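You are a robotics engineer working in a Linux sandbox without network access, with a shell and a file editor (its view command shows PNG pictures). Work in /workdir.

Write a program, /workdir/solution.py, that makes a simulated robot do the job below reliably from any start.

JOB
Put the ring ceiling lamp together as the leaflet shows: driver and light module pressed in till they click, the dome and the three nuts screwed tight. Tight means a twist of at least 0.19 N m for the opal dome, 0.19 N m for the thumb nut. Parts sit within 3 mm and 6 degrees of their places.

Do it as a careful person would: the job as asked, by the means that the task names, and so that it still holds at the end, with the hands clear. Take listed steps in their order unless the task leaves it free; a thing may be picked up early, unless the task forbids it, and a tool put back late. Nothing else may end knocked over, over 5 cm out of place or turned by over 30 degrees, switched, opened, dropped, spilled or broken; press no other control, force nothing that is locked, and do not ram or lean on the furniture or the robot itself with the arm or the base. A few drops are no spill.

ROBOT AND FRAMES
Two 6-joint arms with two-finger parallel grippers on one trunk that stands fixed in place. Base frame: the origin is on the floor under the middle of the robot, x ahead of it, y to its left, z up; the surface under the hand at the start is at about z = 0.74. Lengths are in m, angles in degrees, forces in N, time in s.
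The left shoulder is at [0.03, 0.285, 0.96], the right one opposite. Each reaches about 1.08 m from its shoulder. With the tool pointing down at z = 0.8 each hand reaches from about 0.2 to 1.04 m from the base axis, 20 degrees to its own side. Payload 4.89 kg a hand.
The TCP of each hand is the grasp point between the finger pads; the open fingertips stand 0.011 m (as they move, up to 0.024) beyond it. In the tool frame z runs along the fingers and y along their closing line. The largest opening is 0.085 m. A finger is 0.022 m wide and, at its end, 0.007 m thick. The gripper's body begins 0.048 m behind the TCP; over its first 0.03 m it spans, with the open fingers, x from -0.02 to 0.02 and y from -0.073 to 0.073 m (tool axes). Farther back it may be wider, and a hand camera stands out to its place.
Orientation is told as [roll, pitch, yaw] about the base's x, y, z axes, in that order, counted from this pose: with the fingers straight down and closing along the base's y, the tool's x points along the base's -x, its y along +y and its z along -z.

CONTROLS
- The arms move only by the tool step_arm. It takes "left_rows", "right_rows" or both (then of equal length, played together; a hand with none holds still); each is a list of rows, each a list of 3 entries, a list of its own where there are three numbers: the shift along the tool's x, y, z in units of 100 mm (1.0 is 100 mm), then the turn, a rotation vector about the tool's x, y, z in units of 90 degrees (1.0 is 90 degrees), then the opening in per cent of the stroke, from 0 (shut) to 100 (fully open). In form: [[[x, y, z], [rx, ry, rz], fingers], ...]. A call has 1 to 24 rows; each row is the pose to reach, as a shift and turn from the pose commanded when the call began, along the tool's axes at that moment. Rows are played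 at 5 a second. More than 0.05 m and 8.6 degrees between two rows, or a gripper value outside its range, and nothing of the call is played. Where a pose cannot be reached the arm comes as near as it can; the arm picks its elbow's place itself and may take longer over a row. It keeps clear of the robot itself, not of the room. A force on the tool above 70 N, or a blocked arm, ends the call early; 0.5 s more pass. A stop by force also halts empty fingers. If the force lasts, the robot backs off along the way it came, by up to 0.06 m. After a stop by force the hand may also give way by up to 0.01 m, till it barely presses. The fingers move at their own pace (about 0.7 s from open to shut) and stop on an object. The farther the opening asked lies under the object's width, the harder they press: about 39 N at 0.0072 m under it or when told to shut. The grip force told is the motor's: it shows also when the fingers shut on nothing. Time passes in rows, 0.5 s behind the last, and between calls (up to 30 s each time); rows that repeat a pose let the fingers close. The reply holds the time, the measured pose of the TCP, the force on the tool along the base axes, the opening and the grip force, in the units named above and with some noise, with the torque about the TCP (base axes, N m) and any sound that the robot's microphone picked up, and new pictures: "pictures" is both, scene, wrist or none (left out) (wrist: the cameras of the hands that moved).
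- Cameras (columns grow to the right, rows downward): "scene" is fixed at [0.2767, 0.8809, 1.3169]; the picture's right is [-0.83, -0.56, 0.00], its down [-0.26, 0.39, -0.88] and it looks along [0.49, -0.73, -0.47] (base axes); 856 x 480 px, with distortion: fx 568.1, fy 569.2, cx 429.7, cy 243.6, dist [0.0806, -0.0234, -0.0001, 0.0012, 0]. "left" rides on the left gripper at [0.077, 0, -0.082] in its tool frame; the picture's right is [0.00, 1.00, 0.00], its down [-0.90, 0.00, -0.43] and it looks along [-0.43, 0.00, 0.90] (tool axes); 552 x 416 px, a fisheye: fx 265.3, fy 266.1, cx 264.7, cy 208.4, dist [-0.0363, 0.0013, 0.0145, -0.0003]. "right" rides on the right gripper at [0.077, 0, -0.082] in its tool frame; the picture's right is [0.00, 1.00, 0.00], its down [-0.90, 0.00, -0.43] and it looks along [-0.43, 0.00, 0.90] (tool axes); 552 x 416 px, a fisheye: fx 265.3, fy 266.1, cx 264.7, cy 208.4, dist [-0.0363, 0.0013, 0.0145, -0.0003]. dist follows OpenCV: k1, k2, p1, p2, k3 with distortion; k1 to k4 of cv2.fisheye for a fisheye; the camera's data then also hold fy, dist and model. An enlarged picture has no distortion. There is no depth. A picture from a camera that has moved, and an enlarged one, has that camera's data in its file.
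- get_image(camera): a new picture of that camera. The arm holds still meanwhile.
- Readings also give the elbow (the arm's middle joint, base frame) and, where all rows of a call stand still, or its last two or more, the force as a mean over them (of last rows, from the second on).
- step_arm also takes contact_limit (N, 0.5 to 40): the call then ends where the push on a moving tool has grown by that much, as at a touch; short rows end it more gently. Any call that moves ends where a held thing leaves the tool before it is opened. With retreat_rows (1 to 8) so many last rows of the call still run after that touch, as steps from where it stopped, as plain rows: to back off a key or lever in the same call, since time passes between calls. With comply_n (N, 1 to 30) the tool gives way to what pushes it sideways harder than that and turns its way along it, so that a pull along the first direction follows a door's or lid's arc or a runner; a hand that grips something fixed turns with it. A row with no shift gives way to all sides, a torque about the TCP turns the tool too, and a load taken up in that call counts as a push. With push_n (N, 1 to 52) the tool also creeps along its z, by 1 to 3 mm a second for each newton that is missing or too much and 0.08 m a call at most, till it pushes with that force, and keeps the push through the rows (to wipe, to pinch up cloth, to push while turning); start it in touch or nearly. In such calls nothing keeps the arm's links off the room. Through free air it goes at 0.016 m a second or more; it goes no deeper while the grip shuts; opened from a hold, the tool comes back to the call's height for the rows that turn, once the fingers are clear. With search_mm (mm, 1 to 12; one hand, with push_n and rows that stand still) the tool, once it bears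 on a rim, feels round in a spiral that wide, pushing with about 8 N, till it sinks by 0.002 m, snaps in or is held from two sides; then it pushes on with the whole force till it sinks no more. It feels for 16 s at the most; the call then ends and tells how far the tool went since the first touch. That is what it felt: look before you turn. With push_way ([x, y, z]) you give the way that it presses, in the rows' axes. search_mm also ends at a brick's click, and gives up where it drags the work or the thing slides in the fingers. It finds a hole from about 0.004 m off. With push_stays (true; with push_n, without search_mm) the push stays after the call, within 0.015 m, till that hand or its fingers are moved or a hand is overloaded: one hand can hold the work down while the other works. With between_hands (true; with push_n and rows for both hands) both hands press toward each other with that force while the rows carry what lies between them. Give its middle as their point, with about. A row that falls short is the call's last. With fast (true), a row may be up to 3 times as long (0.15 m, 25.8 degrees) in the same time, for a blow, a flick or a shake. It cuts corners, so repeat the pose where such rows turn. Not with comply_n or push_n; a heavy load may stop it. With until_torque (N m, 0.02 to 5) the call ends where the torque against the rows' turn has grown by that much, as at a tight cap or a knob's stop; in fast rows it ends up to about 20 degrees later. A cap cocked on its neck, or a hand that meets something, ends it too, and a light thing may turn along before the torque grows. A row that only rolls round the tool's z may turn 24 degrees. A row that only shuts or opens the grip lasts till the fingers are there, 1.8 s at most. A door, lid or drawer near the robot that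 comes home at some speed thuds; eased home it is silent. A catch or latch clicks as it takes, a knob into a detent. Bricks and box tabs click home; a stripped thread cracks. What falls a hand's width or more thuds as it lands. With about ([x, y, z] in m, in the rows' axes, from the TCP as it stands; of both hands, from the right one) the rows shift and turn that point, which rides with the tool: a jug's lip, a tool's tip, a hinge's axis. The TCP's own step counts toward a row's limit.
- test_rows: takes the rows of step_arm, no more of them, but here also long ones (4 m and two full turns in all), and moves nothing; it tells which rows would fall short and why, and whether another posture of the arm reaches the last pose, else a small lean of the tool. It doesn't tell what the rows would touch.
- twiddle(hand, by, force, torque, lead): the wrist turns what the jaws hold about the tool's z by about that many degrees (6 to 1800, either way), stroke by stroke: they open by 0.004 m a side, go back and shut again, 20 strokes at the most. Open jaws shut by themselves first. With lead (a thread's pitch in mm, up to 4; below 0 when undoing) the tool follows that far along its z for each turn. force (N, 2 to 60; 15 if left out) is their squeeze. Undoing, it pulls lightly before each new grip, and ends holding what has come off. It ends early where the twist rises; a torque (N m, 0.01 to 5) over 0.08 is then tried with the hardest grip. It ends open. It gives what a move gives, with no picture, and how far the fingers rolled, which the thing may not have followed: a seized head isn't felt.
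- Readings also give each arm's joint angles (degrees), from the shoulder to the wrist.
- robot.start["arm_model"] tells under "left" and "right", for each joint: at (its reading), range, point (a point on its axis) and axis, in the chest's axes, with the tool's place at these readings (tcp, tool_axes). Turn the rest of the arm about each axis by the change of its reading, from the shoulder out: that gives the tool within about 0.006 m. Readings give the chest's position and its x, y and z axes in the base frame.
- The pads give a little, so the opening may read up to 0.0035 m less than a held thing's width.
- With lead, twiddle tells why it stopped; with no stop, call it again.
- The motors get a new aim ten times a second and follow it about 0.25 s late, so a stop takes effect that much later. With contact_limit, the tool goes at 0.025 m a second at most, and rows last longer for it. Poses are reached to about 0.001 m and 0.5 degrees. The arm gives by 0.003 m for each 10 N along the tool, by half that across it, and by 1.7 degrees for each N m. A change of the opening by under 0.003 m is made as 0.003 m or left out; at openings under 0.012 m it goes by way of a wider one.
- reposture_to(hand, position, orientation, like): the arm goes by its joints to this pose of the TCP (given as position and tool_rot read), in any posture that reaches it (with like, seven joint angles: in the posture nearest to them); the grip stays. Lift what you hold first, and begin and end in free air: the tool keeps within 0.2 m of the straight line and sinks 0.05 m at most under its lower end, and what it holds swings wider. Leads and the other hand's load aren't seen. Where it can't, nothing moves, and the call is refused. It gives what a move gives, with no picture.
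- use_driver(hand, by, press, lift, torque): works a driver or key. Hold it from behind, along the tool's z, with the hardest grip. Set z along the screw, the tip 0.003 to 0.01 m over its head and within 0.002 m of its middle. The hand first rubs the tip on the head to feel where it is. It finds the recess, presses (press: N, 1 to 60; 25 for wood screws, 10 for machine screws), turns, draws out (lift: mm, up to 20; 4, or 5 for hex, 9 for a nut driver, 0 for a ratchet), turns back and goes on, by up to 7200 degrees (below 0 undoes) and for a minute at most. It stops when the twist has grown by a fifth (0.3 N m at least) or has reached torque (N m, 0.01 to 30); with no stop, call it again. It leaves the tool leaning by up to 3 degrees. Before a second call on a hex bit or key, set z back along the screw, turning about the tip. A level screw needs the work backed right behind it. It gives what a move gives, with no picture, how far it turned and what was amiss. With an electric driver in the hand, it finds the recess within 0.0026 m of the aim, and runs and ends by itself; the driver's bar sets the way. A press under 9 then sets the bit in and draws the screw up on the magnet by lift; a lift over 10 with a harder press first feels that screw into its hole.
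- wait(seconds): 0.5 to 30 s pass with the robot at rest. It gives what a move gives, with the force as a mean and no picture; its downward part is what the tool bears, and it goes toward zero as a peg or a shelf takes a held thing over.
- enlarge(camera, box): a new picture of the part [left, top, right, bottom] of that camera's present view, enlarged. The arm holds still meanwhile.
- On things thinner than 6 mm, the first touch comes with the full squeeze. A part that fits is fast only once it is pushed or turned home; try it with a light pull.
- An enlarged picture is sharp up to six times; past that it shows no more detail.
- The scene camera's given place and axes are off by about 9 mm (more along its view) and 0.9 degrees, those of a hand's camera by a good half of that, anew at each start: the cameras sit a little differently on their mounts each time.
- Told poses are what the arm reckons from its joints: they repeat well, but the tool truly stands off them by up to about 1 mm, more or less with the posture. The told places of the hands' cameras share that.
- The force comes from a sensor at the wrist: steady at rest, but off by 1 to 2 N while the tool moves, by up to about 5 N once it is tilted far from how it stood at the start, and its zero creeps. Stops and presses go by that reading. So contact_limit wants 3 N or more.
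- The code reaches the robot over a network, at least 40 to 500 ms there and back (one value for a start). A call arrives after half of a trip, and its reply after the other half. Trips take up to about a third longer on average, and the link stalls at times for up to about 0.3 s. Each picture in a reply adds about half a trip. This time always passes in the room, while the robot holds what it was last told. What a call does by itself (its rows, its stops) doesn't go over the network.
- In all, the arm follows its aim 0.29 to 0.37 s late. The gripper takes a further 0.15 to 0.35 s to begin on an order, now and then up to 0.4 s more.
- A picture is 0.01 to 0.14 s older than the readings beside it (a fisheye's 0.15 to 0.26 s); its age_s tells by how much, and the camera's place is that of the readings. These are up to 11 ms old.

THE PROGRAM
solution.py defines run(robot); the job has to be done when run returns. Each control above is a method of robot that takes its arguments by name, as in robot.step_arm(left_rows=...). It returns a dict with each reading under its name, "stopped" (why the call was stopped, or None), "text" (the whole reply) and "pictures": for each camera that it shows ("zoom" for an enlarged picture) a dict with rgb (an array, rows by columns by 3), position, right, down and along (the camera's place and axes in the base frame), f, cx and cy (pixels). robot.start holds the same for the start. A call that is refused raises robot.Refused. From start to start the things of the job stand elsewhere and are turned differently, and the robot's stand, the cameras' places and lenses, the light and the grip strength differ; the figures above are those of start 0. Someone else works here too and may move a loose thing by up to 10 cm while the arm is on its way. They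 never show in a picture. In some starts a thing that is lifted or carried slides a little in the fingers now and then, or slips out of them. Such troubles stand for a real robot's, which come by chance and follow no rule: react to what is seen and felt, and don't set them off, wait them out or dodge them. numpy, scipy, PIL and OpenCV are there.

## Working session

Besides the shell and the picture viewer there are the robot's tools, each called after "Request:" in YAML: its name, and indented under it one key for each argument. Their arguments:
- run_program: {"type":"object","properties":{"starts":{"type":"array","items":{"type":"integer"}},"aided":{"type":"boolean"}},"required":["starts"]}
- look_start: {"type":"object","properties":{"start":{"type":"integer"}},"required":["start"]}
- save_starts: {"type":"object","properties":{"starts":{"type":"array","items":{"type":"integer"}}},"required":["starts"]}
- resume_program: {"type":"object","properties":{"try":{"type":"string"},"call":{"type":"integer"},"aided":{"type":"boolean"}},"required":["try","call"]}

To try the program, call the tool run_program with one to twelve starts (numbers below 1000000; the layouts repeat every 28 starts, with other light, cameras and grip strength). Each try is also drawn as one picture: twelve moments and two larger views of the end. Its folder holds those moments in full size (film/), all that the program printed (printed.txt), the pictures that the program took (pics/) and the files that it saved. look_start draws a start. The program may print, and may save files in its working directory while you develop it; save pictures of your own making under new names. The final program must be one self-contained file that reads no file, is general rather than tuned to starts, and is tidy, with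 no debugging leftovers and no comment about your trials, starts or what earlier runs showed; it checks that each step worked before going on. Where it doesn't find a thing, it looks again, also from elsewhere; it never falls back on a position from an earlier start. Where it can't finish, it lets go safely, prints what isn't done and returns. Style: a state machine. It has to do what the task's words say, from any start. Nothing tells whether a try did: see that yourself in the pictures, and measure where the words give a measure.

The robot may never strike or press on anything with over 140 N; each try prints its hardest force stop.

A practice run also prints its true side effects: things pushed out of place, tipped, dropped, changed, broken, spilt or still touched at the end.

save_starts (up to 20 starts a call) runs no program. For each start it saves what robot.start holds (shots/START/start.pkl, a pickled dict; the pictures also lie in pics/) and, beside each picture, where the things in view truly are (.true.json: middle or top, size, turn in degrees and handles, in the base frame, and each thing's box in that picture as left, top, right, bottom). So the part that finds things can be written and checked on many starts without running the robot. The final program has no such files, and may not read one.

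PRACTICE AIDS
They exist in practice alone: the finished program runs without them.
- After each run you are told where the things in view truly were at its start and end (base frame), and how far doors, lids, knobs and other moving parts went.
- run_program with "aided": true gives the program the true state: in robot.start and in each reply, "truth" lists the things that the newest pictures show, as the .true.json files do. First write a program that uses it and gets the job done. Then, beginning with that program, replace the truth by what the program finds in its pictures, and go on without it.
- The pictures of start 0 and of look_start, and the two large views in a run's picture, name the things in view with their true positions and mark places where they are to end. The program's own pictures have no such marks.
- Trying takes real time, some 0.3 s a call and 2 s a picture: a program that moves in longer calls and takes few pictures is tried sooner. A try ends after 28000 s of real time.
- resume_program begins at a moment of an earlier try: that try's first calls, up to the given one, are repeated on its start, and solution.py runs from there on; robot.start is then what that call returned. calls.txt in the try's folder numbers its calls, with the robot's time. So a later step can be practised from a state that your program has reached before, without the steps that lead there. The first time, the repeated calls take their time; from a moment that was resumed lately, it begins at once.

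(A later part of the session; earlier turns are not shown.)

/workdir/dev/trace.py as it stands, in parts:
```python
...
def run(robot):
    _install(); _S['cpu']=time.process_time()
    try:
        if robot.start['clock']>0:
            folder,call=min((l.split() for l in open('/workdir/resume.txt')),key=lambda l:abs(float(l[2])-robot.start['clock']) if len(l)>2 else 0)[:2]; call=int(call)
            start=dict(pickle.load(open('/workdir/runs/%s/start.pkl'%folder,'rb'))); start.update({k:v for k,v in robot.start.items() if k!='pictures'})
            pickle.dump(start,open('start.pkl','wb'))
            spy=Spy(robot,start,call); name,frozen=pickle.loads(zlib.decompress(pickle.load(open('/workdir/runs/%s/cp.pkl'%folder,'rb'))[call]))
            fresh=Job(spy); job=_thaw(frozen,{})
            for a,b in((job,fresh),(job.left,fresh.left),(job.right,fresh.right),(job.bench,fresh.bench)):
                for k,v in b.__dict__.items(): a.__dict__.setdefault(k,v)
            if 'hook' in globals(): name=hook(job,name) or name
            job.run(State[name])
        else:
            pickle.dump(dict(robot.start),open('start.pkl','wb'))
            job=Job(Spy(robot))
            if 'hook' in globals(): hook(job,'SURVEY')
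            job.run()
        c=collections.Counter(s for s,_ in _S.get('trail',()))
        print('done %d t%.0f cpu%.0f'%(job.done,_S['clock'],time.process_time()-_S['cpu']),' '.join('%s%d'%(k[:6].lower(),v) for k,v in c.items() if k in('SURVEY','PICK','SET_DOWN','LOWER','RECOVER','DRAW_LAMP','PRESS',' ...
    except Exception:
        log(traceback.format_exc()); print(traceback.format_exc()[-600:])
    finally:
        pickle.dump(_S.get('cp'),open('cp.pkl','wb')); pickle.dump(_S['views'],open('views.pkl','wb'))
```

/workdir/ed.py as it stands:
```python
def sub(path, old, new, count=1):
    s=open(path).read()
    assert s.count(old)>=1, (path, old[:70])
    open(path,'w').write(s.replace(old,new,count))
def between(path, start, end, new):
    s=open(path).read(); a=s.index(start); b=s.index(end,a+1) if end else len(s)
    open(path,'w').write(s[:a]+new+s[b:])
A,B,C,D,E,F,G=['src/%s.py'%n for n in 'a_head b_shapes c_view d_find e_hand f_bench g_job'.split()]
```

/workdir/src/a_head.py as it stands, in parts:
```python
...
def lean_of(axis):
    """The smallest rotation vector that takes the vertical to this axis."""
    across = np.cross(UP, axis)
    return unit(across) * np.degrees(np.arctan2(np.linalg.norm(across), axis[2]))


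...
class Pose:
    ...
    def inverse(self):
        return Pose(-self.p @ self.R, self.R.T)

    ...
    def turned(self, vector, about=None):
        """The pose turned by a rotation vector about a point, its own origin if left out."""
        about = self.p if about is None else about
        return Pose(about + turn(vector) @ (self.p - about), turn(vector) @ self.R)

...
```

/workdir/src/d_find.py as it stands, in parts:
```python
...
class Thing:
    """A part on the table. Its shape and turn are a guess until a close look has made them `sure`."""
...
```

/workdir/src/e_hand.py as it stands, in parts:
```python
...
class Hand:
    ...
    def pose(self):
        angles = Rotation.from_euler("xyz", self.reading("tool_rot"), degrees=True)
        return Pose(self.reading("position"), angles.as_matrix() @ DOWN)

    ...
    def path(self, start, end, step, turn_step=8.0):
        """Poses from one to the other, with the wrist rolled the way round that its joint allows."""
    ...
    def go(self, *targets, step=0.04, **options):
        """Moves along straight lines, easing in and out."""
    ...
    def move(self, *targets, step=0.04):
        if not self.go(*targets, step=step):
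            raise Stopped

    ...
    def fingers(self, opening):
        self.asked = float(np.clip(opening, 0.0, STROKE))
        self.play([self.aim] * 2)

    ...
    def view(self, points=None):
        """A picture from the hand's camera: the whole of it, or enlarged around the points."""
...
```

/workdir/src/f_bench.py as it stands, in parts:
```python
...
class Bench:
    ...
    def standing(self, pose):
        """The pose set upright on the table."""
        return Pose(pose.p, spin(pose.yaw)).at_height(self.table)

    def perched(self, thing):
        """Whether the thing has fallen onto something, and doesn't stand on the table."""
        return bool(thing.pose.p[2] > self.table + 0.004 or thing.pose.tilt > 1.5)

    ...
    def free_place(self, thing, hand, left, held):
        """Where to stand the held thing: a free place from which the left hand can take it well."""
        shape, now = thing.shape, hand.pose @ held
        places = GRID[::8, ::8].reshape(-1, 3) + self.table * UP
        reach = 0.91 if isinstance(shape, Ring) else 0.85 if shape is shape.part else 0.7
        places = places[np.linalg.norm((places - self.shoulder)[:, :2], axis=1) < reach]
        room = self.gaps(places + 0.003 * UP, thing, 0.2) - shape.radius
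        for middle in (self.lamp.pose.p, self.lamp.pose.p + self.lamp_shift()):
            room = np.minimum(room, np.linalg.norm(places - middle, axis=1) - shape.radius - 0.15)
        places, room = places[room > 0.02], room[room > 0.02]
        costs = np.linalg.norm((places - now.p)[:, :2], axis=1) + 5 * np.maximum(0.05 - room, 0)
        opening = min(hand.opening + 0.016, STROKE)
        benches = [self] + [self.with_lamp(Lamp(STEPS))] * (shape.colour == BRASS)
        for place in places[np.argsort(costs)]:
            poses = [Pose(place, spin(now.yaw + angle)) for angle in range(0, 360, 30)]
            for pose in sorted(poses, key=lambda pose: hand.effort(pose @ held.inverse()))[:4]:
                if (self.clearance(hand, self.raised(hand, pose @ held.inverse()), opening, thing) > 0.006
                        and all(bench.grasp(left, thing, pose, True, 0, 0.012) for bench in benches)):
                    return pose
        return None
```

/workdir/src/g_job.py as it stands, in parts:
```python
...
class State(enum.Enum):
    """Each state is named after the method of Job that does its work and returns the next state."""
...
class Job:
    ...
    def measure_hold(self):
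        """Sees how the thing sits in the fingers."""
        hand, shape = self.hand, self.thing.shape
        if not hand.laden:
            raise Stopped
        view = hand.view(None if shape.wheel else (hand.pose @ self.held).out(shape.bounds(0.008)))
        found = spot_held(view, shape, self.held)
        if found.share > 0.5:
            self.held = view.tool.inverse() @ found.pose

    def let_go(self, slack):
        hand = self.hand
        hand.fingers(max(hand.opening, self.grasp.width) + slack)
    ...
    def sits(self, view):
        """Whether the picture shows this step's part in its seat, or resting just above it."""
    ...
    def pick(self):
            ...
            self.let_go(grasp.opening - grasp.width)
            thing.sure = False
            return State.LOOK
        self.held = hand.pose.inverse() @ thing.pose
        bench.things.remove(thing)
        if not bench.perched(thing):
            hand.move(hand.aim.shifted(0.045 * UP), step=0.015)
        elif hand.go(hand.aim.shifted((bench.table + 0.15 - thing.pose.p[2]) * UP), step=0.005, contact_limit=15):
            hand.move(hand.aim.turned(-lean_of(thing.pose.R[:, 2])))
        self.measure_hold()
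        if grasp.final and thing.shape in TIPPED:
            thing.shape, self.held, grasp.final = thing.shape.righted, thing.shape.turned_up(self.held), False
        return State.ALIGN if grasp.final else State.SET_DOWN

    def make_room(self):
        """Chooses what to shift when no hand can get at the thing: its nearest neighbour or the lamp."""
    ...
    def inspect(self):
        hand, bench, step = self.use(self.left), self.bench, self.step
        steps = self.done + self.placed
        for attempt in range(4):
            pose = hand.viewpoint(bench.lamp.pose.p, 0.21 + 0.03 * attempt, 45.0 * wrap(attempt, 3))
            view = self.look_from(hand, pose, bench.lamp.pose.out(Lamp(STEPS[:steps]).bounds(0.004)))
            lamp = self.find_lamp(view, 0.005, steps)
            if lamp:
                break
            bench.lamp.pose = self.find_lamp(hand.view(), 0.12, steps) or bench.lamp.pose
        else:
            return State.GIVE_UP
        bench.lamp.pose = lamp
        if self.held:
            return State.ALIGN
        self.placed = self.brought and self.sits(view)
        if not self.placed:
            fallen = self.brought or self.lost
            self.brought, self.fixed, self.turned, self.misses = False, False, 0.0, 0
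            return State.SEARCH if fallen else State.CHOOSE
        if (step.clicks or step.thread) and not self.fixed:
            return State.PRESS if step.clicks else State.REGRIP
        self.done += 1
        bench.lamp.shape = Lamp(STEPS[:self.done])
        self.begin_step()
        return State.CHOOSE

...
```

```bash
cd /workdir; cat > /tmp/p1.py <<'EOF'
import sys; sys.path.insert(0,'/workdir')
from ed import *
sub(G,'''        """Sees how the thing sits in the fingers."""''','''        """Sees how the thing sits in the fingers; tells whether it was seen there."""''')
sub(G,'''            self.held = view.tool.inverse() @ found.pose

    def let_go''','''            self.held = view.tool.inverse() @ found.pose
        return found.share > 0.5

    def let_go''')
sub(G,'''            hand.move(hand.aim.turned(-lean_of(thing.pose.R[:, 2])))
        self.measure_hold()
''','''            hand.move(hand.aim.turned(-lean_of(thing.pose.R[:, 2])))
        if not self.measure_hold() and thing.shape.wheel and bench.perched(thing):
            hand.go(grip, step=0.005, contact_limit=5)
            self.let_go(thing.shape.slack)
            self.lost = Thing(thing.shape, bench.standing(thing.pose), 0.0)
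            return State.RECOVER
''')
sub(G,'''        self.placed = self.brought and self.sits(view)
        if not self.placed:
            fallen = self.brought or self.lost
''','''        fallen = self.brought or self.lost is not None
        self.placed = fallen and self.sits(view)
        if not self.placed:
''')
sub(F,'''        costs = np.linalg.norm((places - now.p)[:, :2], axis=1) + 5 * np.maximum(0.05 - room, 0)
''','''        ways = np.linalg.norm((places - now.p)[:, :2], axis=1)
        costs = np.abs(ways - 0.1 * self.perched(thing)) + 5 * np.maximum(0.05 - room, 0)
''')
EOF
python3 /tmp/p1.py; cat src/a_head.py src/b_shapes.py
```

```text
"""Assemble the ring ceiling lamp as its leaflet shows.

The left hand builds the lamp; the right hand brings parts that lie beyond the left one's reach.
Every part is found with the hand cameras, by laying a model of its edges over the picture.
Lengths are in metres and angles in degrees, unless a name says otherwise.
"""
import collections
import copy
import enum
import functools
import itertools

import cv2
import numpy as np
from scipy import ndimage
from scipy.spatial.transform import Rotation

UP = np.array([0.0, 0.0, 1.0])
DOWN = np.diag([-1.0, 1.0, -1.0])               # the tool's axes with the fingers straight down
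CAMERA_AT = np.array([0.077, 0.0, -0.082])      # a hand's camera in its tool frame
CAMERA_AXES = Rotation.from_euler("y", -25.5, degrees=True).as_matrix() @ np.array(
    [[0.0, -1.0, 0.0], [1.0, 0.0, 0.0], [0.0, 0.0, 1.0]])


# ---------------------------------------------------------------------------------------------
# Poses
# ---------------------------------------------------------------------------------------------

def turn(vector):
    """The rotation matrix of a rotation vector in degrees."""
    return Rotation.from_rotvec(np.array(vector, float), degrees=True).as_matrix()


def turn_of(matrix):
    return Rotation.from_matrix(matrix).as_rotvec(degrees=True)


def spin(angle):
    return turn([0.0, 0.0, angle])


def heading(angle):
    return np.array([np.cos(np.radians(angle)), np.sin(np.radians(angle)), 0.0])


def bearing(vector):
    return float(np.degrees(np.arctan2(vector[1], vector[0])))


def wrap(angle, period=360.0):
    return (angle + period / 2) % period - period / 2


def unit(vectors):
    return vectors / (np.linalg.norm(vectors, axis=-1, keepdims=True) + 1e-12)


def apart(a, b):
    """The level distance between two points."""
    return float(np.hypot(a[0] - b[0], a[1] - b[1]))


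def lean_of(axis):
    """The smallest rotation vector that takes the vertical to this axis."""
    across = np.cross(UP, axis)
    return unit(across) * np.degrees(np.arctan2(np.linalg.norm(across), axis[2]))


def lattice(reach, step, axes=np.eye(3)[:2]):
    """Shifts that cover a square spanned by two axes."""
    line_up = np.arange(-reach, reach + step / 2, step)
    return np.array(list(itertools.product(line_up, line_up))) @ axes


class Pose:
    """A place and a turn; `a @ b` chains two of them."""

    def __init__(self, p=(0.0, 0.0, 0.0), R=None):
        self.p = np.array(p, float)
        self.R = np.eye(3) if R is None else R

    def __matmul__(self, other):
        return Pose(self.R @ other.p + self.p, self.R @ other.R)

    def inverse(self):
        return Pose(-self.p @ self.R, self.R.T)

    def out(self, points):
        return np.asarray(points) @ self.R.T + self.p

    def into(self, points):
        return (np.asarray(points) - self.p) @ self.R

    def shifted(self, by):
        return Pose(self.p + by, self.R)

    def turned(self, vector, about=None):
        """The pose turned by a rotation vector about a point, its own origin if left out."""
        about = self.p if about is None else about
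        return Pose(about + turn(vector) @ (self.p - about), turn(vector) @ self.R)

    def at_height(self, z):
        return Pose([self.p[0], self.p[1], z], self.R)

    @property
    def tilt(self):
        return float(np.linalg.norm(lean_of(self.R[:, 2])))

    @property
    def yaw(self):
        return bearing((turn(-lean_of(self.R[:, 2])) @ self.R)[:, 0])


# ---------------------------------------------------------------------------------------------
# The parts' shapes. Each has its origin in the middle of its foot.
# ---------------------------------------------------------------------------------------------

GREY, BRASS, ANY = 0, 1, 2      # what changes at an edge: brightness, yellowness or either
NEAR, FAR, ALL = 1, -1, 0       # the half of a circle that makes an edge, seen from the camera

STUD_CIRCLE, STUD_RADIUS, STUD_TOP = 0.0662, 0.003, 0.112
STUD_ANGLES = (90.0, 210.0, 330.0)
STUDS = [STUD_CIRCLE * heading(angle) for angle in STUD_ANGLES]
WINDOWS = range(30, 360, 60)    # the hand's yaws at which its knuckles pass between the studs
MIDDLE = np.zeros(3)
PAD = 0.004                     # how far behind the fingertips a grip's place lies


def edge_rows(points, tangents, outward, channel, sign, keyed):
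    """Edge points as rows: point, tangent, outward direction, channel, sign, keyed.

    The sign tells whether the channel rises (1) or falls (-1) outward, or either (0).
    Keyed edges are those that tell how the part is turned about its axis.
    """
    count = len(points)
    return np.c_[points, np.broadcast_to(tangents, (count, 3)), np.broadcast_to(outward, (count, 3)),
                 np.tile([channel, sign, keyed], (count, 1))]


def circle(eye, centre, radius, z, count, half, channel, sign):
    angles = (np.arange(count) + 0.5) * 2 * np.pi / count
    outward = np.c_[np.cos(angles), np.sin(angles), np.zeros(count)]
    points = centre + radius * outward + z * UP
    rows = edge_rows(points, np.cross(UP, outward), outward, channel, sign, centre.any())
    return rows if half == ALL else rows[half * np.sum(unit(eye - points) * outward, 1) > 0.03]


def flanks(eye, centre, radius, low, high, count, channel, sign):
    """The two sides of an upright cylinder."""
    spread = np.degrees(np.arccos(min(radius / max(apart(eye, centre), 1e-6), 1.0)))
    rows = []
    for side in (1, -1):
        outward = heading(bearing(eye - centre) + side * spread)
        points = centre + radius * outward + np.linspace(low, high, count)[:, None] * UP
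        rows.append(edge_rows(points, UP, outward, channel, sign, centre.any()))
    return np.vstack(rows)[:2 * count * (apart(eye, centre) > 0.2 * (eye[2] - high) + radius)]


def line(start, end, outward, count, channel, sign):
    return edge_rows(np.linspace(start, end, count), unit(np.subtract(end, start)), outward, channel, sign, True)


def outline(eye, cloud, count, channel, sign):
    """The outline of the convex body that a cloud of points spans."""
    middle = cloud.mean(0)
    seen = (cloud - eye) @ turn(lean_of(unit(middle - eye)))
    flat = (seen[:, :2] / seen[:, 2:]).astype(np.float32)
    order = cv2.convexHull(flat, returnPoints=False)[:, 0]
    order = np.r_[order, order[0]]
    run = np.r_[0, np.cumsum(np.linalg.norm(np.diff(flat[order], axis=0), axis=1))]
    stops = (np.arange(count) + 0.5) * run[-1] / count
    k = np.searchsorted(run, stops) - 1
    chords = cloud[order[k + 1]] - cloud[order[k]]
    points = cloud[order[k]] + chords * ((stops - run[k]) / (run[k + 1] - run[k]))[:, None]
    return edge_rows(points, unit(chords), unit(points - middle), channel, sign, False)


def lathe(profile, sides=48):
    angles = np.arange(sides) * 2 * np.pi / sides
    return np.vstack([np.c_[r * np.cos(angles), r * np.sin(angles), np.full(sides, z)] for r, z in profile])


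class Shape:
    """What the eye and the hand need to know of a part.

    tubes: upright tubes that enclose it; blinds: those that can hide its own edges;
    width: where it is gripped; tips: how high above its foot the fingertips go then;
    slack: how much wider the fingers open to let go of it in the lamp;
    period: the least turn about its axis after which it looks the same, 0 if it is round;
    face: the height at which most of it shows from above; topple: how far its axis leans when it lies on its side;
    marked: whether a label, a spot or a hole tells its top (1) or its underside (-1) from the other face;
    patch: half the length and width of a patch around that mark, and the channel in which it shows;
    proof: the share of its edges that has to be found to be sure of it;
    frame: the part's own pose in this shape's frame.
    """
    name, radius, height, width, tips, period = "", 0.0, 0.0, 0.0, 0.0, 0.0
    colour, face, slack, topple, marked, patch, blinds, frame = GREY, 0.012, 0.011, 90.0, 0, (), (), Pose()

    @property
    def part(self):
        """The same part standing upright."""
        return self

    @property
    def wheel(self):
        """Whether it is one of the large round parts."""
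        return self.radius > 0.05

    @property
    def proof(self):
        return 0.55 if self.wheel else 0.7 if self.colour == BRASS else 0.8

    @property
    def tubes(self):
        return [(MIDDLE, -1.0, self.radius, 0.0, self.height)]

    def pinches(self, final):
        """The place, the hand's yaw and the width of each way to take it. Only `final` ones fit into the lamp."""
        return [(MIDDLE, yaw, self.width) for yaw in range(0, 360, 15)]

    def grips(self, final, lean):
        """The same with the tool leaning either way about its closing line: pads' place, yaw, tilt and width."""
        tips = self.tips if final else min(self.tips, 0.008) + 0.01 * np.sin(np.radians(lean))
        return [(place + (tips + PAD * np.cos(np.radians(lean))) * UP, yaw, tilt, width)
                for place, yaw, width in self.pinches(final) for tilt in {lean, -lean}]

    def snatches(self):
        """Low grips from all sides, also off its middle, for where there is little room."""
        grips = []
        for yaw, tilt, off in itertools.product(range(0, 360, 15), range(-36, 37, 9), (-0.007, 0.0, 0.007)):
            back = turn(tilt * heading(yaw + 90)) @ UP
            place = off * heading(yaw) + (0.0025 + 0.011 * np.hypot(*back[:2]) + PAD * back[2]) * UP
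            if (self.height / 2 * UP - place) @ back + PAD > 0.003:
                grips.append((place, yaw, tilt, round(np.ptp(self.cloud @ heading(yaw + 90)), 3)))
        return grips

    def bounds(self, margin):
        return lathe([(self.radius + margin, 0.0), (self.radius + margin, self.height)], 12)

    def bears_mark(self, shade):
        """Whether a face shows the mark; `shade` reads one of a picture's channels at points of that face."""
        length, width, channel = self.patch
        values = shade(lattice(1.0, 0.05) * [length, width, 0.0], channel).reshape(41, 41)
        return np.std(ndimage.gaussian_filter(values, 1.0) - ndimage.gaussian_filter(values, 4.0)) > 0.055


class Canopy(Shape):
    name, radius, height, period = "canopy", 0.0852, STUD_TOP, 360.0
    inner, floor, wall, boss, face = 0.0811, 0.005, 0.027, 0.0069, 0.014
    blinds = [(MIDDLE, inner, radius, 0.0, wall)] + [(stud, -1.0, 0.0069, 0.0, 0.0273) for stud in STUDS] + [
        (stud, -1.0, STUD_RADIUS, 0.0, STUD_TOP - 0.002) for stud in STUDS]
    tubes = [(MIDDLE, -1.0, radius, 0.0, 0.012)] + blinds

    def edges(self, eye):
        rows = [circle(eye, MIDDLE, self.radius, self.wall, 70, FAR, GREY, 1),
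                circle(eye, MIDDLE, self.radius, 0.0, 70, NEAR, GREY, 1),
                circle(eye, MIDDLE, self.inner, self.wall, 70, NEAR, GREY, -1),
                circle(eye, MIDDLE, self.inner, self.floor, 70, FAR, GREY, -1)]
        for stud in STUDS:
            rows += [flanks(eye, stud, self.boss, 0.008, 0.024, 4, GREY, 1),
                     circle(eye, stud, self.boss, self.floor, 12, NEAR, GREY, 1),
                     circle(eye, stud, self.boss, 0.0273, 12, FAR, GREY, 1)]
        return np.vstack(rows + [Clip().edges(eye), Studs(0.04).edges(eye)])


class Clip(Shape):
    """The walls on the canopy's floor that take the driver."""
    name, blinds = "clip", Canopy.blinds

    def edges(self, eye):
        rows = []
        for x, (wall, sign) in itertools.product((1, -1), ((0.0, 1), (0.0028, -1))):
            end, side = x * (0.0337 + wall), 0.0166 + wall
            rows.append(line((end, -0.012, 0.0116), (end, 0.012, 0.0116), (x, 0, 0), 5, GREY, sign))
            rows += [line((x * 0.018, y * side, 0.0116), (x * 0.03, y * side, 0.0116), (0, y, 0), 3, GREY, sign)
                     for y in (1, -1)]
        return np.vstack(rows)


class Studs(Shape):
    """The canopy's studs, from the height at which they are bare."""
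    name, period = "studs", 120.0
    tip = lathe([(STUD_RADIUS, STUD_TOP - 0.004), (STUD_RADIUS, STUD_TOP - 0.0016), (0.0018, STUD_TOP)], 24)

    def __init__(self, bare, studs=STUDS):
        self.bare, self.studs = bare, studs

    def edges(self, eye):
        rows = []
        for stud in self.studs:
            tip = outline(eye, self.tip + stud, 20, ANY, 0)
            count = int(6 + 120 * (STUD_TOP - self.bare))
            rows += [flanks(eye, stud, STUD_RADIUS, self.bare + 0.001, STUD_TOP - 0.002, count, ANY, 0),
                     tip[tip[:, 2] > STUD_TOP - 0.0017]]
        rows = np.vstack(rows)
        rows[:, -1] = 1
        return rows


class Driver(Shape):
    name, radius, height, width, tips, period = "driver", 0.036, 0.0202, 0.066, 0.009, 180.0
    marked, patch = 1, (0.026, 0.011, GREY)
    cloud = np.vstack([0.002 * lathe([(np.cos(t), np.sin(t)) for t in np.linspace(-1.5, 1.5, 5)], 12) + corner
                       for corner in itertools.product((-0.031, 0.031), (-0.014, 0.014), (0.002, 0.0182))])
    tubes = [(np.array([x, 0.0, 0.0]), -1.0, 0.02, 0.0, 0.0202) for x in (-0.019, 0.0, 0.019)]

    def pinches(self, final):
        return [(MIDDLE, yaw, self.width if yaw % 180 else 0.032) for yaw in range(90, 361, 180 if final else 90)]

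    def edges(self, eye):
        rows = outline(eye, self.cloud, 90, ANY, 0)
        rows[:, -1] = 1
        return rows


class Plate(Shape):
    name, radius, height, width, tips, period = "cover plate", 0.0852, 0.0165, 0.0492, 0.0037, 120.0
    thickness, bore, face = 0.0034, 0.0204, 0.002
    blinds = [(MIDDLE, bore, width / 2, thickness, height)]
    tubes = [(MIDDLE, -1.0, radius, 0.0, thickness)] + blinds

    def pinches(self, final):
        return [(MIDDLE, yaw, self.width) for yaw in WINDOWS] if final else super().pinches(final)

    def edges(self, eye):
        return np.vstack([circle(eye, MIDDLE, self.radius, self.thickness, 80, FAR, GREY, 1),
                          circle(eye, MIDDLE, self.radius, 0.0, 80, NEAR, GREY, 1),
                          circle(eye, MIDDLE, self.width / 2, self.height, 36, ALL, BRASS, -1),
                          circle(eye, MIDDLE, self.bore, self.height, 36, ALL, BRASS, 1)]
                         + [circle(eye, hole, 0.0036, self.thickness, 20, NEAR, GREY, -1) for hole in STUDS]
                         + [circle(eye, hole, 0.0036, 0.0, 14, FAR, GREY, -1) for hole in STUDS])


class Module(Shape):
    name, radius, height, width, tips = "light module", 0.02, 0.0234, 0.04, 0.015
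    marked, patch = 1, (0.012, 0.012, BRASS)
    cloud = lathe([(0.018, 0.0), (0.02, 0.002), (0.02, 0.022), (0.019, 0.023)])

    def edges(self, eye):
        rows = [outline(eye, self.cloud, 60, ANY, 0)]
        if unit(eye)[2] > 0.35:
            rows += [circle(eye, MIDDLE, 0.00905, self.height, 36, ALL, BRASS, -1),
                     circle(eye, MIDDLE, 0.01705, 0.023, 20, ALL, GREY, 0)]
        if unit(eye)[2] < -0.25:
            rows.append(circle(eye, MIDDLE, 0.018, 0.0, 30, ALL, ANY, 0))
        return np.vstack(rows)


class Dome(Shape):
    name, radius, height, width, tips, slack = "dome", 0.0292, 0.04, 0.058, 0.016, 0.006
    cloud = lathe([(0.0293, 0.0), (0.0292, 0.026), (0.0286, 0.0276), (0.0267, 0.0302), (0.0237, 0.0333),
                   (0.0197, 0.0362), (0.012, 0.0388), (0.002, 0.04)])
    tubes = [(MIDDLE, -1.0, r, 0.0, top) for r, top in ((radius, 0.03), (0.0267, 0.0335), (0.0237, 0.0365), (0.02, 0.04))]

    def edges(self, eye):
        return outline(eye, self.cloud, 90, ANY, 0)


class Ring(Shape):
    height, width, tips, period = 0.0273, 0.011, 0.008, 120.0
    boss, boss_top, foot, face = 0.0077, 0.0218, 0.004, 0.018

    def __init__(self, name, radius):
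        self.name, self.radius = name, radius
        self.inner, self.outer = radius - 0.0108, radius - 0.0018
        self.blinds = [(MIDDLE, self.inner, self.outer, self.foot, self.height)] + [
            (stud, 0.0036, self.boss, 0.0, self.boss_top) for stud in STUDS]

    @property
    def tubes(self):
        spokes = [(r * heading(angle), -1.0, 0.004, 0.011, 0.02) for angle in STUD_ANGLES
                  for r in np.arange(0.076, self.inner, 0.007)]
        return [(MIDDLE, self.inner, self.radius, self.foot, self.height)] + self.blinds[1:] + spokes

    def pinches(self, final):
        angles = [stud + 60 + aside for stud in STUD_ANGLES for aside in (-24, 0, 24)]
        return [((self.radius - 0.0054) * heading(angle), angle + side, self.width)
                for angle in angles for side in (90, -90)]

    def edges(self, eye):
        rows = [circle(eye, MIDDLE, self.outer, self.height, 110, FAR, GREY, 1),
                circle(eye, MIDDLE, self.outer, self.height - 0.0016, 110, NEAR, GREY, 1),
                circle(eye, MIDDLE, self.inner, self.height, 110, NEAR, GREY, -1)]
        for stud in STUDS:
            rows += [flanks(eye, stud, self.boss, 0.003, 0.019, 5, GREY, 1),
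                     circle(eye, stud, self.boss, 0.0, 18, NEAR, GREY, 1),
                     circle(eye, stud, self.boss, self.boss_top, 18, FAR, GREY, 1),
                     circle(eye, stud, 0.0036, self.boss_top, 12, ALL, GREY, 1)]
        return np.vstack(rows)


class Rim(Shape):
    """A wheel without the edges that tell how it is turned."""

    def __init__(self, wheel):
        self.whole, self.name = wheel, wheel.name

    def edges(self, eye):
        rows = self.whole.edges(eye)
        return rows[rows[:, -1] == 0]


class Sleeve(Shape):
    name, radius, height, width, tips = "sleeve", 0.009, 0.026, 0.018, 0.008
    colour, marked, bore, countersink = BRASS, -1, 0.00365, 0.00465
    cloud = lathe([(0.0086, 0.0), (0.00895, 0.0004), (0.00895, 0.0256), (0.0086, 0.026)], 32)

    def edges(self, eye):
        rows = [outline(eye, self.cloud, 60, BRASS, -1)]
        if eye[2] > self.height:
            rows.append(circle(eye, MIDDLE, self.bore, self.height, 20, ALL, GREY, 1))
        if eye[2] < 0.0:
            rows += [circle(eye, MIDDLE, self.bore, 0.001, 20, ALL, ANY, 0),
                     circle(eye, MIDDLE, self.countersink, 0.0, 20, ALL, ANY, 0)]
        return np.vstack(rows)

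    def bears_mark(self, shade):
        inside, outside = (shade(lathe([(self.countersink + off, 0.0)]), GREY) for off in (-0.0003, 0.0005))
        return np.mean(np.abs(inside - outside)) > 0.1


class Nut(Shape):
    name, radius, height, width, tips, period = "nut", 0.0125, 0.018, 0.025, 0.005, 30.0
    colour, topple, marked, patch = BRASS, 84.0, -1, (0.005, 0.005, GREY)
    boss = lathe([(0.0085, 0.0), (0.0088, 0.0003), (0.0088, 0.0053)], 32)
    head = lathe([(0.0125, 0.0053), (0.0125, 0.016), (0.008, 0.0174), (0.001, 0.0178)], 12)
    cloud = np.vstack([boss, head])

    def edges(self, eye):
        rows = []
        for cloud, count, other in ((self.head, 72, (MIDDLE, -1.0, 0.0088, 0.0, 0.0053)),
                                    (self.boss, 48, (MIDDLE, -1.0, 0.0123, 0.0053, 0.016))):
            own = outline(eye, cloud, count, BRASS, -1)
            rows.append(own[~behind_tubes(own[:, :3] + 0.03 * unit(own[:, :3] - eye), eye, [other], 0.0003)])
        return np.vstack(rows)


class Tipped(Shape):
    """A small part that has toppled about this shape's y axis: onto its side, or on over onto its head."""
    tips = 0.008
    leans = {0: -38, 180: 52}       # by the hand's yaw; the side with the camera can lean less
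    clear = 0.0135                  # the least height of a grip's place at these leans

    def __init__(self, righted):
        self.righted, part = righted, righted.part
        on_side = righted is part
        axes = turn([0.0, -part.topple if on_side else -180.0, 0.0]) @ spin(90.0 * (part is DRIVER))
        low, high = (part.cloud @ axes.T).min(0), (part.cloud @ axes.T).max(0)
        self.frame = Pose(-(low + high) / 2, axes).at_height(-low[2])
        self.cloud = self.frame.out(part.cloud)
        self.name = part.name + (" on its side" if on_side else " on its head")
        self.colour, self.width = part.colour, part.width
        self.radius, self.height = np.linalg.norm(self.cloud[:, :2], axis=1).max(), high[2] - low[2]
        self.period = 360.0 if on_side else part.period
        self.hinges = np.arange(0.0, 360.0, self.period or 30.0)

    @property
    def part(self):
        return self.righted.part

    def edges(self, eye):
        rows = self.part.edges(self.frame.into(eye))
        return np.c_[self.frame.out(rows[:, :3]), rows[:, 3:6] @ self.frame.R.T, rows[:, 6:9] @ self.frame.R.T,
                     rows[:, 9:]]

    def grips(self, final, lean):
        """From a `final` grip the hand can give the part a quarter turn and set it down again."""
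        height = max(self.height / 2, self.clear)
        place = [min(self.cloud[:, 0].max() - self.clear, 0.0), 0.0, height]
        grips = [(spin(hinge) @ place, hinge + yaw, tilt, self.width) for hinge in self.hinges
                 for yaw in self.leans for tilt in ([self.leans[yaw]] if final else {lean, -lean})]
        by_ends = [(height * UP, yaw, tilt, np.ptp(self.cloud[:, 0])) for yaw in (90, 270) for tilt in {lean, -lean}]
        return grips if final else grips + by_ends

    def turned_up(self, held):
        """The pose in the tool frame of the righted shape, for a final grip with this pose of the tipped one."""
        hinge = 30 * round(bearing(held.R[2]) / 30)
        return held @ Pose(R=spin(hinge)) @ self.frame @ self.righted.frame.inverse()


CANOPY, DRIVER, PLATE, MODULE, DOME, SLEEVE, NUT = Canopy(), Driver(), Plate(), Module(), Dome(), Sleeve(), Nut()
SMALL_RING, LARGE_RING = Ring("small ring", 0.1), Ring("large ring", 0.13)
ON_SIDE = [Tipped(part) for part in (DRIVER, MODULE, DOME, NUT, SLEEVE)]
TIPPED = ON_SIDE + [Tipped(shape) for shape in ON_SIDE]


# ---------------------------------------------------------------------------------------------
# The leaflet's steps
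# ---------------------------------------------------------------------------------------------

class Step:
    """A part's seat in the canopy's frame, and how it gets there.

    mouth, rest, seat: the heights of its foot where something begins to guide it, where it stops
    by itself and where it is home; yaws: how the hand may stand there, for a part whose own turn
    makes no difference; thread, torque: how far and how hard (N m) it is screwed in.
    """

    def __init__(self, shape, mouth, rest, seat, at=MIDDLE, yaws=(), thread=0.0, torque=0.0):
        self.shape, self.mouth, self.rest, self.yaws = shape, mouth, rest, yaws
        self.thread, self.torque = thread, torque
        self.seat = Pose(at + seat * UP)
        self.clicks = rest > seat and not thread


TIGHT = 0.19        # N m, for the dome and for a nut
STEPS = [Step(DRIVER, 0.0117, 0.0072, 0.0052),
         Step(PLATE, STUD_TOP, 0.0277, 0.0277),
         Step(MODULE, 0.0442, 0.0377, 0.0317, yaws=WINDOWS),
         Step(DOME, 0.0442, 0.038, 0.034, yaws=WINDOWS, thread=540.0, torque=TIGHT + 0.06),
         Step(SMALL_RING, STUD_TOP, 0.0316, 0.0316),
         *[Step(SLEEVE, STUD_TOP, 0.054, 0.054, stud, yaws=(angle, angle + 180))
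           for stud, angle in zip(STUDS, STUD_ANGLES)],
         Step(LARGE_RING, STUD_TOP, 0.08, 0.08),
         *[Step(NUT, STUD_TOP, 0.108, 0.102, stud, range(0, 360, 15), 2160.0, TIGHT + 0.01) for stud in STUDS]]


class Lamp(Shape):
    """The canopy with the parts of these steps on it."""
    name, height, period = "lamp", STUD_TOP, 360.0

    def __init__(self, steps):
        self.parts = [(CANOPY, MIDDLE)] + [(step.shape, step.seat.p) for step in steps]
        self.radius = max(shape.radius for shape, _ in self.parts)
        self.floor = max([CANOPY.floor] + [at[2] + PLATE.thickness for shape, at in self.parts if shape is PLATE])
        tops = [at[2] + (shape.boss_top if isinstance(shape, Ring) else shape.height)
                for shape, at in self.parts if shape in (SMALL_RING, SLEEVE, LARGE_RING)]
        capped = [at for shape, at in self.parts if shape is NUT]
        self.studs = Studs(max(tops + [0.035]), [stud for stud in STUDS if all(apart(stud, at) for at in capped)])

    def tubes_of(self, parts):
        return [(centre + at * [1, 1, 0], inner, outer, low + at[2], high + at[2])
                for shape, at in parts for centre, inner, outer, low, high in shape.tubes]

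    @property
    def tubes(self):
        return self.tubes_of(self.parts)

    def edges(self, eye):
        rows = []
        for index, (shape, at) in enumerate(self.parts):
            own = shape.edges(eye - at)
            own = own[~behind_tubes(own[:, :3], eye - at, shape.blinds, -0.0004)]
            own[:, :3] += at
            others = self.tubes_of(self.parts[:index] + self.parts[index + 1:])
            rows.append(own[~behind_tubes(own[:, :3], eye, others, 0.0004)])
        return np.vstack(rows)
```

```bash
cd /workdir; cat src/c_view.py
```

```text
# ---------------------------------------------------------------------------------------------
# Pictures, and laying a shape over them
# ---------------------------------------------------------------------------------------------

def fingertip(opening):
    """How far the fingertips stand beyond the TCP."""
    return float(np.sqrt(0.0575 ** 2 - (opening / 2 - 0.0054) ** 2) - 0.0332)


def gripper_boxes(opening):
    """The gripper as boxes (lowest corner, highest corner) in the tool frame, fingers first."""
    tip, pad = fingertip(opening), opening / 2
    half = [((-0.011, pad, tip - 0.008), (0.011, pad + 0.008, tip)),
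            ((-0.011, pad, tip - 0.038), (0.011, pad + 0.015, tip - 0.007)),
            ((-0.020, pad + 0.002, tip - 0.046), (0.020, pad + 0.017, tip - 0.036)),
            ((-0.020, 0.6 * pad, tip - 0.064), (0.020, pad + 0.034, tip - 0.044)),
            ((-0.020, 0.3 * pad, tip - 0.082), (0.020, 0.6 * pad + 0.051, tip - 0.064)),
            ((-0.020, 0.0, -0.105), (0.020, 0.074, tip - 0.082))]
    boxes = half + [((a[0], -b[1], a[2]), (b[0], -a[1], b[2])) for a, b in half]
    return np.array(boxes + [((-0.020, -0.030, -0.105), (0.020, 0.030, -0.048)),
                             ((-0.057, -0.040, -0.160), (0.040, 0.040, -0.082)),
                             ((0.040, -0.016, -0.127), (0.104, 0.016, -0.081))])


def behind_boxes(points, eye, boxes):
    rays = (eye - points + 1e-12)[:, None]
    a, b = (boxes[:, 0] - points[:, None]) / rays, (boxes[:, 1] - points[:, None]) / rays
    return (np.maximum(np.minimum(a, b).max(2), 0) < np.minimum(np.maximum(a, b).min(2), 1)).any(1)


def behind_tubes(points, eye, tubes, grow):
    """Which points upright tubes (centre, inner and outer radius, foot, top) hide from the eye."""
    rays = eye - points + 1e-12
    hidden = np.zeros(len(points), bool)
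    for centre, inner, outer, low, high in tubes:
        ends = (np.array([[low - grow], [high + grow]]) - points[:, 2]) / rays[:, 2]
        enter, leave = np.maximum(ends.min(0), 0), np.minimum(ends.max(0), 1)
        a = (points - centre + rays * enter[:, None])[:, :2]
        run = (rays * (leave - enter)[:, None])[:, :2]
        t = np.clip(-np.sum(a * run, 1) / (np.sum(run * run, 1) + 1e-18), 0, 1)
        nearest = np.linalg.norm(a + run * t[:, None], axis=1)
        farthest = np.maximum(np.linalg.norm(a, axis=1), np.linalg.norm(a + run, axis=1))
        hidden |= (leave > enter) & (nearest < outer + grow) & (farthest > inner - grow)
    return hidden


def suits(grey, brass, hue, channel, sign):
    """How strongly these steps of brightness, yellowness and hue speak for an edge of the given kind."""
    plain = np.where(channel == BRASS, brass, grey)
    return np.where(channel == ANY, np.hypot(grey, 2.5 * hue), np.where(sign == 0, np.abs(plain), plain * sign))


class View:
    """A picture of a hand's camera, with the tool's pose and opening at that moment."""

    def __init__(self, picture, tool_position, opening, mount):
        axes = np.c_[picture["right"], picture["down"], picture["along"]]
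        self.tool = Pose(tool_position, Rotation.from_matrix(axes @ CAMERA_AXES.T).as_matrix())
        self.camera = self.tool @ mount
        self.opening = opening
        self.focal = np.array([picture["f"], picture.get("fy", picture["f"])])
        self.centre = np.array([picture["cx"], picture["cy"]])
        self.fisheye = np.array(picture["dist"]) if picture.get("model") == "fisheye" else None
        self.rgb = np.asarray(picture["rgb"], np.float32)
        self.size = np.array(self.rgb.shape[1::-1])
        grey = self.rgb.mean(2)
        logs = np.log(cv2.GaussianBlur(self.rgb, (0, 0), 0.7) + 25)
        self.channels = [np.log(grey + 25), (self.rgb[..., :2].mean(2) - self.rgb[..., 2]) / 100,
                         logs[..., :2].mean(2) - logs[..., 2]]
        self.cache = {}

    def project(self, points):
        local = self.camera.into(points)
        if self.fisheye is None:
            return local[..., :2] / np.maximum(local[..., 2:], 1e-3) * self.focal + self.centre
        off = np.linalg.norm(local[..., :2], axis=-1, keepdims=True) + 1e-12
        angle = np.arctan2(off, local[..., 2:])
        bent = angle * np.polyval(np.r_[self.fisheye[::-1], 1], angle ** 2)
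        return local[..., :2] * bent / off * self.focal + self.centre

    def on_level(self, pixels, z):
        """Where the rays of these pixels meet the level z."""
        flat = (np.asarray(pixels, float) - self.centre) / self.focal
        if self.fisheye is not None:
            angle = bent = np.linalg.norm(flat, axis=-1, keepdims=True) + 1e-12
            for _ in range(8):
                angle = bent / np.polyval(np.r_[self.fisheye[::-1], 1], angle ** 2)
            flat = flat * np.tan(np.minimum(angle, 1.5)) / bent
        rays = np.concatenate([flat, np.ones_like(flat[..., :1])], -1) @ self.camera.R.T
        return self.camera.p + rays * (z - self.camera.p[2]) / np.minimum(rays[..., 2:], -1e-6)

    def shows(self, points, others=()):
        """Which points lie in the picture, hidden neither by the gripper nor by other things."""
        pixels = self.project(points)
        seen = np.all((pixels > 4) & (pixels < self.size - 5), 1)
        seen &= unit(self.camera.into(points))[:, 2] > np.cos(np.radians(57))
        boxes = gripper_boxes(self.opening)[:-1] + np.array([[-0.001], [0.001]])
        seen &= ~behind_boxes(self.tool.into(points), self.tool.into(self.camera.p), boxes)
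        for shape, pose in others:
            seen &= ~behind_tubes(pose.into(points), pose.into(self.camera.p), shape.tubes, 0.0008)
        return seen

    def edges(self, shape, pose, others=()):
        """The shape's visible edge points, their normals across the line of sight, and their kinds."""
        eye = pose.into(self.camera.p)
        rows = shape.edges(eye)
        rows = rows[~behind_tubes(rows[:, :3], eye, shape.blinds, -0.0004)]
        rows = rows[self.shows(pose.out(rows[:, :3]), others)]
        normals = unit(np.cross(rows[:, 3:6], rows[:, :3] - eye))
        normals *= np.sign(np.sum(normals * rows[:, 6:9], 1))[:, None]
        return pose.out(rows[:, :3]), normals @ pose.R.T, rows[:, 9:]

    def slopes(self, pixels, kinds, blur):
        """How well each place along the rows of pixels (half a pixel apart) suits its kind of edge."""
        x, y = pixels[..., 0].astype(np.float32), pixels[..., 1].astype(np.float32)
        grey, brass, hue = (ndimage.gaussian_filter1d(
            cv2.remap(channel, x, y, cv2.INTER_LINEAR, borderMode=cv2.BORDER_REPLICATE),
            2 * blur, axis=1, order=1) * 5 * blur for channel in self.channels)
        return suits(grey, brass, hue, kinds[:, :1], kinds[:, 1:2])

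    def gradients(self, blur):
        blur = round(2 * blur + 0.4) / 2
        if blur not in self.cache:
            smooth = [cv2.GaussianBlur(channel, (0, 0), blur) for channel in self.channels]
            self.cache[blur] = [np.dstack(np.gradient(channel)[::-1]) * np.float32(2.5 * blur) for channel in smooth]
        return self.cache[blur]

    def match(self, shape, pose, others, window):
        """Seeks the picture's edge within `window` of each of the shape's edge points.

        Gives the points, their normals, how far along these the edges lie, the size of a pixel
        there, and whether an edge was found.
        """
        points, normals, kinds = self.edges(shape, pose, others)
        if not len(points):
            return points, normals, np.zeros(0), np.zeros(0), np.zeros(0, bool)
        pixel = 1e-4 / np.linalg.norm(self.project(points + 1e-4 * normals) - self.project(points), axis=1)
        span = np.maximum(window, 2 * pixel)
        reach = int(np.max(2 * span / pixel)) + 7
        offsets = np.arange(-reach, reach + 1) * pixel[:, None] / 2
        slope = self.slopes(self.project(points[:, None] + offsets[..., None] * normals[:, None]), kinds, 0.9)
        peaks = (slope >= np.roll(slope, 1, 1)) & (slope > np.roll(slope, -1, 1)) & (np.abs(offsets) < span[:, None])
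        merit = np.where(peaks, np.maximum(slope, 0) * (1 - 0.7 * (offsets / span[:, None]) ** 2), 0)
        rows, best = np.arange(len(points)), np.clip(merit.argmax(1), 1, 2 * reach - 1)
        before, top, after = (slope[rows, best + k] for k in (-1, 0, 1))
        shift = offsets[rows, best] + pixel * (before - after) / np.minimum(4 * (before - 2 * top + after), -1e-9)
        return points, normals, shift, pixel, merit[rows, best] > 0.035


def robust_weights(shift, pixel, found, window):
    noise = np.hypot(0.35 * pixel, 0.00008)
    return found / noise ** 2 / (1 + (shift / np.maximum(2 * noise, window / 2.5)) ** 2) ** 2


class Fit:
    """A shape's pose as the pictures show it, and the share of its edges that lie where they should."""

    def __init__(self, shape, pose, share, count, spread):
        self.shape, self.pose, self.share, self.count, self.spread = shape, pose, share, count, spread


def best_fit(fits):
    return max(fits, key=lambda found: found.share)


NARROW = (0.003, 0.002, 0.0015, 0.001, 0.0007)     # how far from the shape an edge is sought, round by round
WIDE = (0.005, 0.004) + NARROW


def fit(views, shape, pose, play, others=(), frame=None, windows=NARROW):
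    """Moves the shape until its edges lie on those of the pictures.

    `play` tells how far it may be from `pose`: three shifts and three turns along the axes of `frame`.
    """
    frame = np.eye(3) if frame is None else frame
    stiffness = 1 / np.r_[play[:3], np.radians(play[3:])] ** 2
    moved = np.zeros(6)
    for window in windows:
        matches = [view.match(shape, pose, others, window) for view in views]
        points, normals, shift, pixel, found = (np.concatenate(column) for column in zip(*matches))
        levers = np.c_[normals @ frame, np.cross(points - pose.p, normals) @ frame]
        step = np.zeros(6)
        for _ in range(4):
            weights = robust_weights(shift - levers @ step, pixel, found, window) / 8
            normal = levers.T @ (levers * weights[:, None]) + np.diag(stiffness)
            step = np.linalg.solve(normal, levers.T @ (weights * shift) - stiffness * moved)
        moved += step
        pose = Pose(pose.p + frame @ step[:3], turn(np.degrees(frame @ step[3:])) @ pose.R)
    good = found & (np.abs(shift - levers @ step) < np.maximum(0.9 * pixel, 0.0004))
    return Fit(shape, pose, good.sum() / max(len(good), 12), len(good), np.sqrt(np.diag(np.linalg.inv(normal))))


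def agreement(view, shape, pose, shifts, others=(), keyed=False, blur=0.0012):
    """For each shift of the shape, how well the picture's edges follow its own, from 0 to 1."""
    points, normals, kinds = view.edges(shape, pose, others)
    if keyed:
        points, normals, kinds = (column[kinds[:, 2] > 0] for column in (points, normals, kinds))
    if len(points) < 6:
        return np.zeros(len(shifts))
    pixels = view.project(points + shifts[:, None]).astype(np.float32)
    across = view.project(points + 1e-4 * normals) - view.project(points)
    gradients = view.gradients(np.clip(blur * 1e4 * np.median(np.linalg.norm(across, axis=1)), 0.8, 6))
    grey, brass, hue = (np.sum(cv2.remap(gradient, pixels, None, cv2.INTER_LINEAR) * unit(across), -1)
                        for gradient in gradients)
    return np.clip(suits(grey, brass, hue, kinds[:, 0], kinds[:, 1]) / 0.3, -0.3, 1).mean(1)


def sweep(views, shape, poses, shifts, others=(), blur=0.0012, count=1):
    """Of all the poses, each shifted in all these ways, the `count` at different places that suit the pictures best."""
    scores = np.array([sum(agreement(view, shape, pose, shifts, others, blur=blur) for view in views) for pose in poses])
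    chosen = []
    while len(chosen) < count and np.isfinite(scores.max()):
        pose, shift = np.unravel_index(scores.argmax(), scores.shape)
        chosen.append(poses[pose].shifted(shifts[shift]))
        scores[:, np.linalg.norm(shifts - shifts[shift], axis=1) < 2 * blur] = -np.inf
    return chosen


def best_turn(view, shape, pose, others=()):
    """The shape turned about its axis so that its keyed edges suit the picture best."""
    def best_of(poses, blur):
        return max(poses, key=lambda turned: agreement(view, shape, turned, np.zeros((1, 3)), others, True, blur)[0])

    pose = best_of([pose @ Pose(R=spin(angle)) for angle in np.arange(0.0, shape.period, 2.0)], 0.0015)
    return best_of([pose @ Pose(R=spin(angle)) for angle in np.arange(-2.0, 2.1, 0.5)], 0.001)


def spot(view, shape, pose, reach, others=(), turned=True, rise=0.0003):
    """The fit of a shape that stands within `reach` of the pose, maybe `turned` in any way about its axis."""
    def turns():
        period = shape.period if turned and not shape.wheel else 0.0
        return [pose.turned(angle * UP) for angle in np.arange(0.0, max(period, 1.0), 7.5)]

    if reach > 0.02:
        pose, reach = sweep([view], shape, turns(), lattice(reach, 0.003), others, 0.003)[0], 0.006
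    poses = sweep([view], shape, turns(), lattice(reach, 0.0012), others, count=1 if shape.wheel else 6)
    if turned and shape.wheel:
        poses = [best_turn(view, shape, pose, others) for pose in poses]
    return best_fit(fit([view], shape, pose, [0.003, 0.003, rise, 300 * rise, 300 * rise, 3.0], others) for pose in poses)


def spot_askew(views, shape, place, reach, others):
    """The fit of a wheel that has fallen near this place on the table, and may lean or lie on something."""
    poses = [Pose(place + rise * UP) for rise in (0.0, 0.015, 0.03, STUD_TOP)]
    poses += [Pose(place + shape.radius * np.sin(np.radians(tilt)) * UP, turn(tilt * heading(way)))
              for tilt in range(4, 25, 4) for way in range(0, 360, 20)]
    play, rim = [0.01] * 3 + [5.0] * 3, Rim(shape)
    pose = best_fit(fit(views, rim, pose, play, others, windows=(0.01, 0.01, 0.01, 0.007, 0.007) + WIDE)
                    for pose in sweep(views, rim, poses, lattice(reach, 0.006), blur=0.003, count=8)).pose
    return best_fit(fit(views, shape, best_turn(view, shape, pose, others), play, others) for view in views)


def clip_turn(view, pose, others=()):
    """The canopy's pose, or that a third of a turn either way if the picture plainly shows its clip there."""
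    def score(angle):
        return agreement(view, Clip(), pose.turned(angle * UP), MIDDLE[None], others, blur=0.0006)[0]

    return pose.turned(max((0.0, 120.0, -120.0), key=lambda angle: score(angle) - 0.2 * bool(angle)) * UP)


def mismarked(view, found):
    """Whether the fit has the part's marked face where a blank one shows, or the other way round."""
    part, pose = found.shape.part, found.pose @ found.shape.frame
    side = unit(pose.into(view.camera.p))[2]

    def shade(points, channel):
        pixels = view.project(pose.out(points + part.height * (side > 0) * UP))
        return ndimage.map_coordinates(view.channels[channel], pixels.T[::-1], order=1, mode="nearest")

    return bool(part.marked) and abs(side) > 0.3 and part.bears_mark(shade) != (side * part.marked > 0)


def identify(view, shapes, place, reach, others):
    """The best fit at a place among these parts, be they upright or tipped over."""
    fits = [spot(view, shape, Pose(place), reach, others)
            for shape in shapes + [shape for shape in TIPPED if shape.part in shapes]]
    fits += [spot(view, found.shape, found.pose.turned(180.0 * UP), 0.0024, others, turned=False)
             for found in fits if found.shape in ON_SIDE]
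    return max(fits, key=lambda found: found.share + 0.06 * (found.shape in shapes) - 0.3 * mismarked(view, found))


def spot_held(view, shape, held):
    """The fit of a gripped part, which may have slid between the pads or tipped about their line."""
    tool = view.tool
    play, windows = [0.002, 0.001, 0.002, 1.0, 1.5, 1.5], NARROW
    if shape.wheel:
        play, windows = [0.002, 0.002, 0.006, 3.0, 3.0, 1.5], WIDE
    pads = tool.out([0.0, 0.0, fingertip(view.opening) - PAD])
    poses = [(tool @ held).turned(angle * tool.R[:, 1], pads) for angle in np.arange(-21.0, 22.0, 3.0 / (1 + shape.wheel))]
    slid = sweep([view], shape, poses, lattice(0.0144, 0.0012, tool.R.T[::2]))[0]
    kept, slid = (fit([view], shape, pose, play, frame=tool.R, windows=windows) for pose in (tool @ held, slid))
    return slid if slid.share > kept.share + 0.05 else kept


def first_sight(view, shape, pose, mount):
    """Tries places of the camera along its view; gives the one from which the thing fits best, and that fit."""
    tries = []
    for depth in np.arange(-0.03, 0.031, 0.006):
        view.camera = view.tool @ mount @ Pose(depth * UP)
        tries.append((mount @ Pose(depth * UP), spot(view, shape, pose, 0.04, rise=0.001)))
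    return max(tries, key=lambda tried: tried[1].share)


def calibrate(views, shape, pose, mount):
    """Finds where the camera sits on the hand, from views of one thing taken with the hand turned differently.

    Gives the camera's pose in the tool frame and the thing's fit.
    """
    stiffness = 1 / np.r_[[0.008] * 3, np.radians([0.8] * 3), 0.02, 0.02, 0.0001, np.radians([0.1, 0.1, 5.0])] ** 2
    poses = []
    for view in views:
        view.camera = view.tool @ mount
        seen = spot(view, shape, pose, 0.04, turned=False).pose
        poses.append(fit([view], shape, seen, [0.006, 0.006, 0.012, 1, 1, 3], windows=WIDE).pose)
    moved = np.zeros(12)
    for window in (0.001, 0.002, 0.001, 0.0007):
        rows = []
        for view, seen in zip(views, poses):
            points, normals, shift, pixel, found = view.match(shape, seen, (), min(window, 0.001))
            own = seen.into(points)
            rows.append((own, view.camera.into(points + normals * shift[:, None]), normals @ view.camera.R, pixel,
                         robust_weights(shift, pixel, found, 0.001)))
        for _ in range(4):
            normal, pull = np.diag(stiffness), -stiffness * moved
            for view, (own, edge, normals, pixel, weights) in zip(views, rows):
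                camera = view.tool @ mount
                points, outward = pose.out(own), normals @ camera.R.T
                shift = np.sum((edge - camera.into(points)) * normals, 1)
                levers = np.c_[-normals, -np.cross(edge, normals), outward, np.cross(points - pose.p, outward)]
                normal = normal + levers.T @ (levers * weights[:, None]) / 8
                pull = pull + levers.T @ (weights * shift) / 8
            step = np.linalg.solve(normal, pull)
            moved += step
            mount = mount @ Pose(step[:3], turn(np.degrees(step[3:6])))
            pose = Pose(pose.p + step[6:9], turn(np.degrees(step[9:])) @ pose.R)
        poses = [pose] * len(views)
        for view in views:
            view.camera = view.tool @ mount
    return mount, fit(views, shape, pose, [0.001] * 3 + [0.01, 0.01, 1], windows=(0.001, 0.0007))
```

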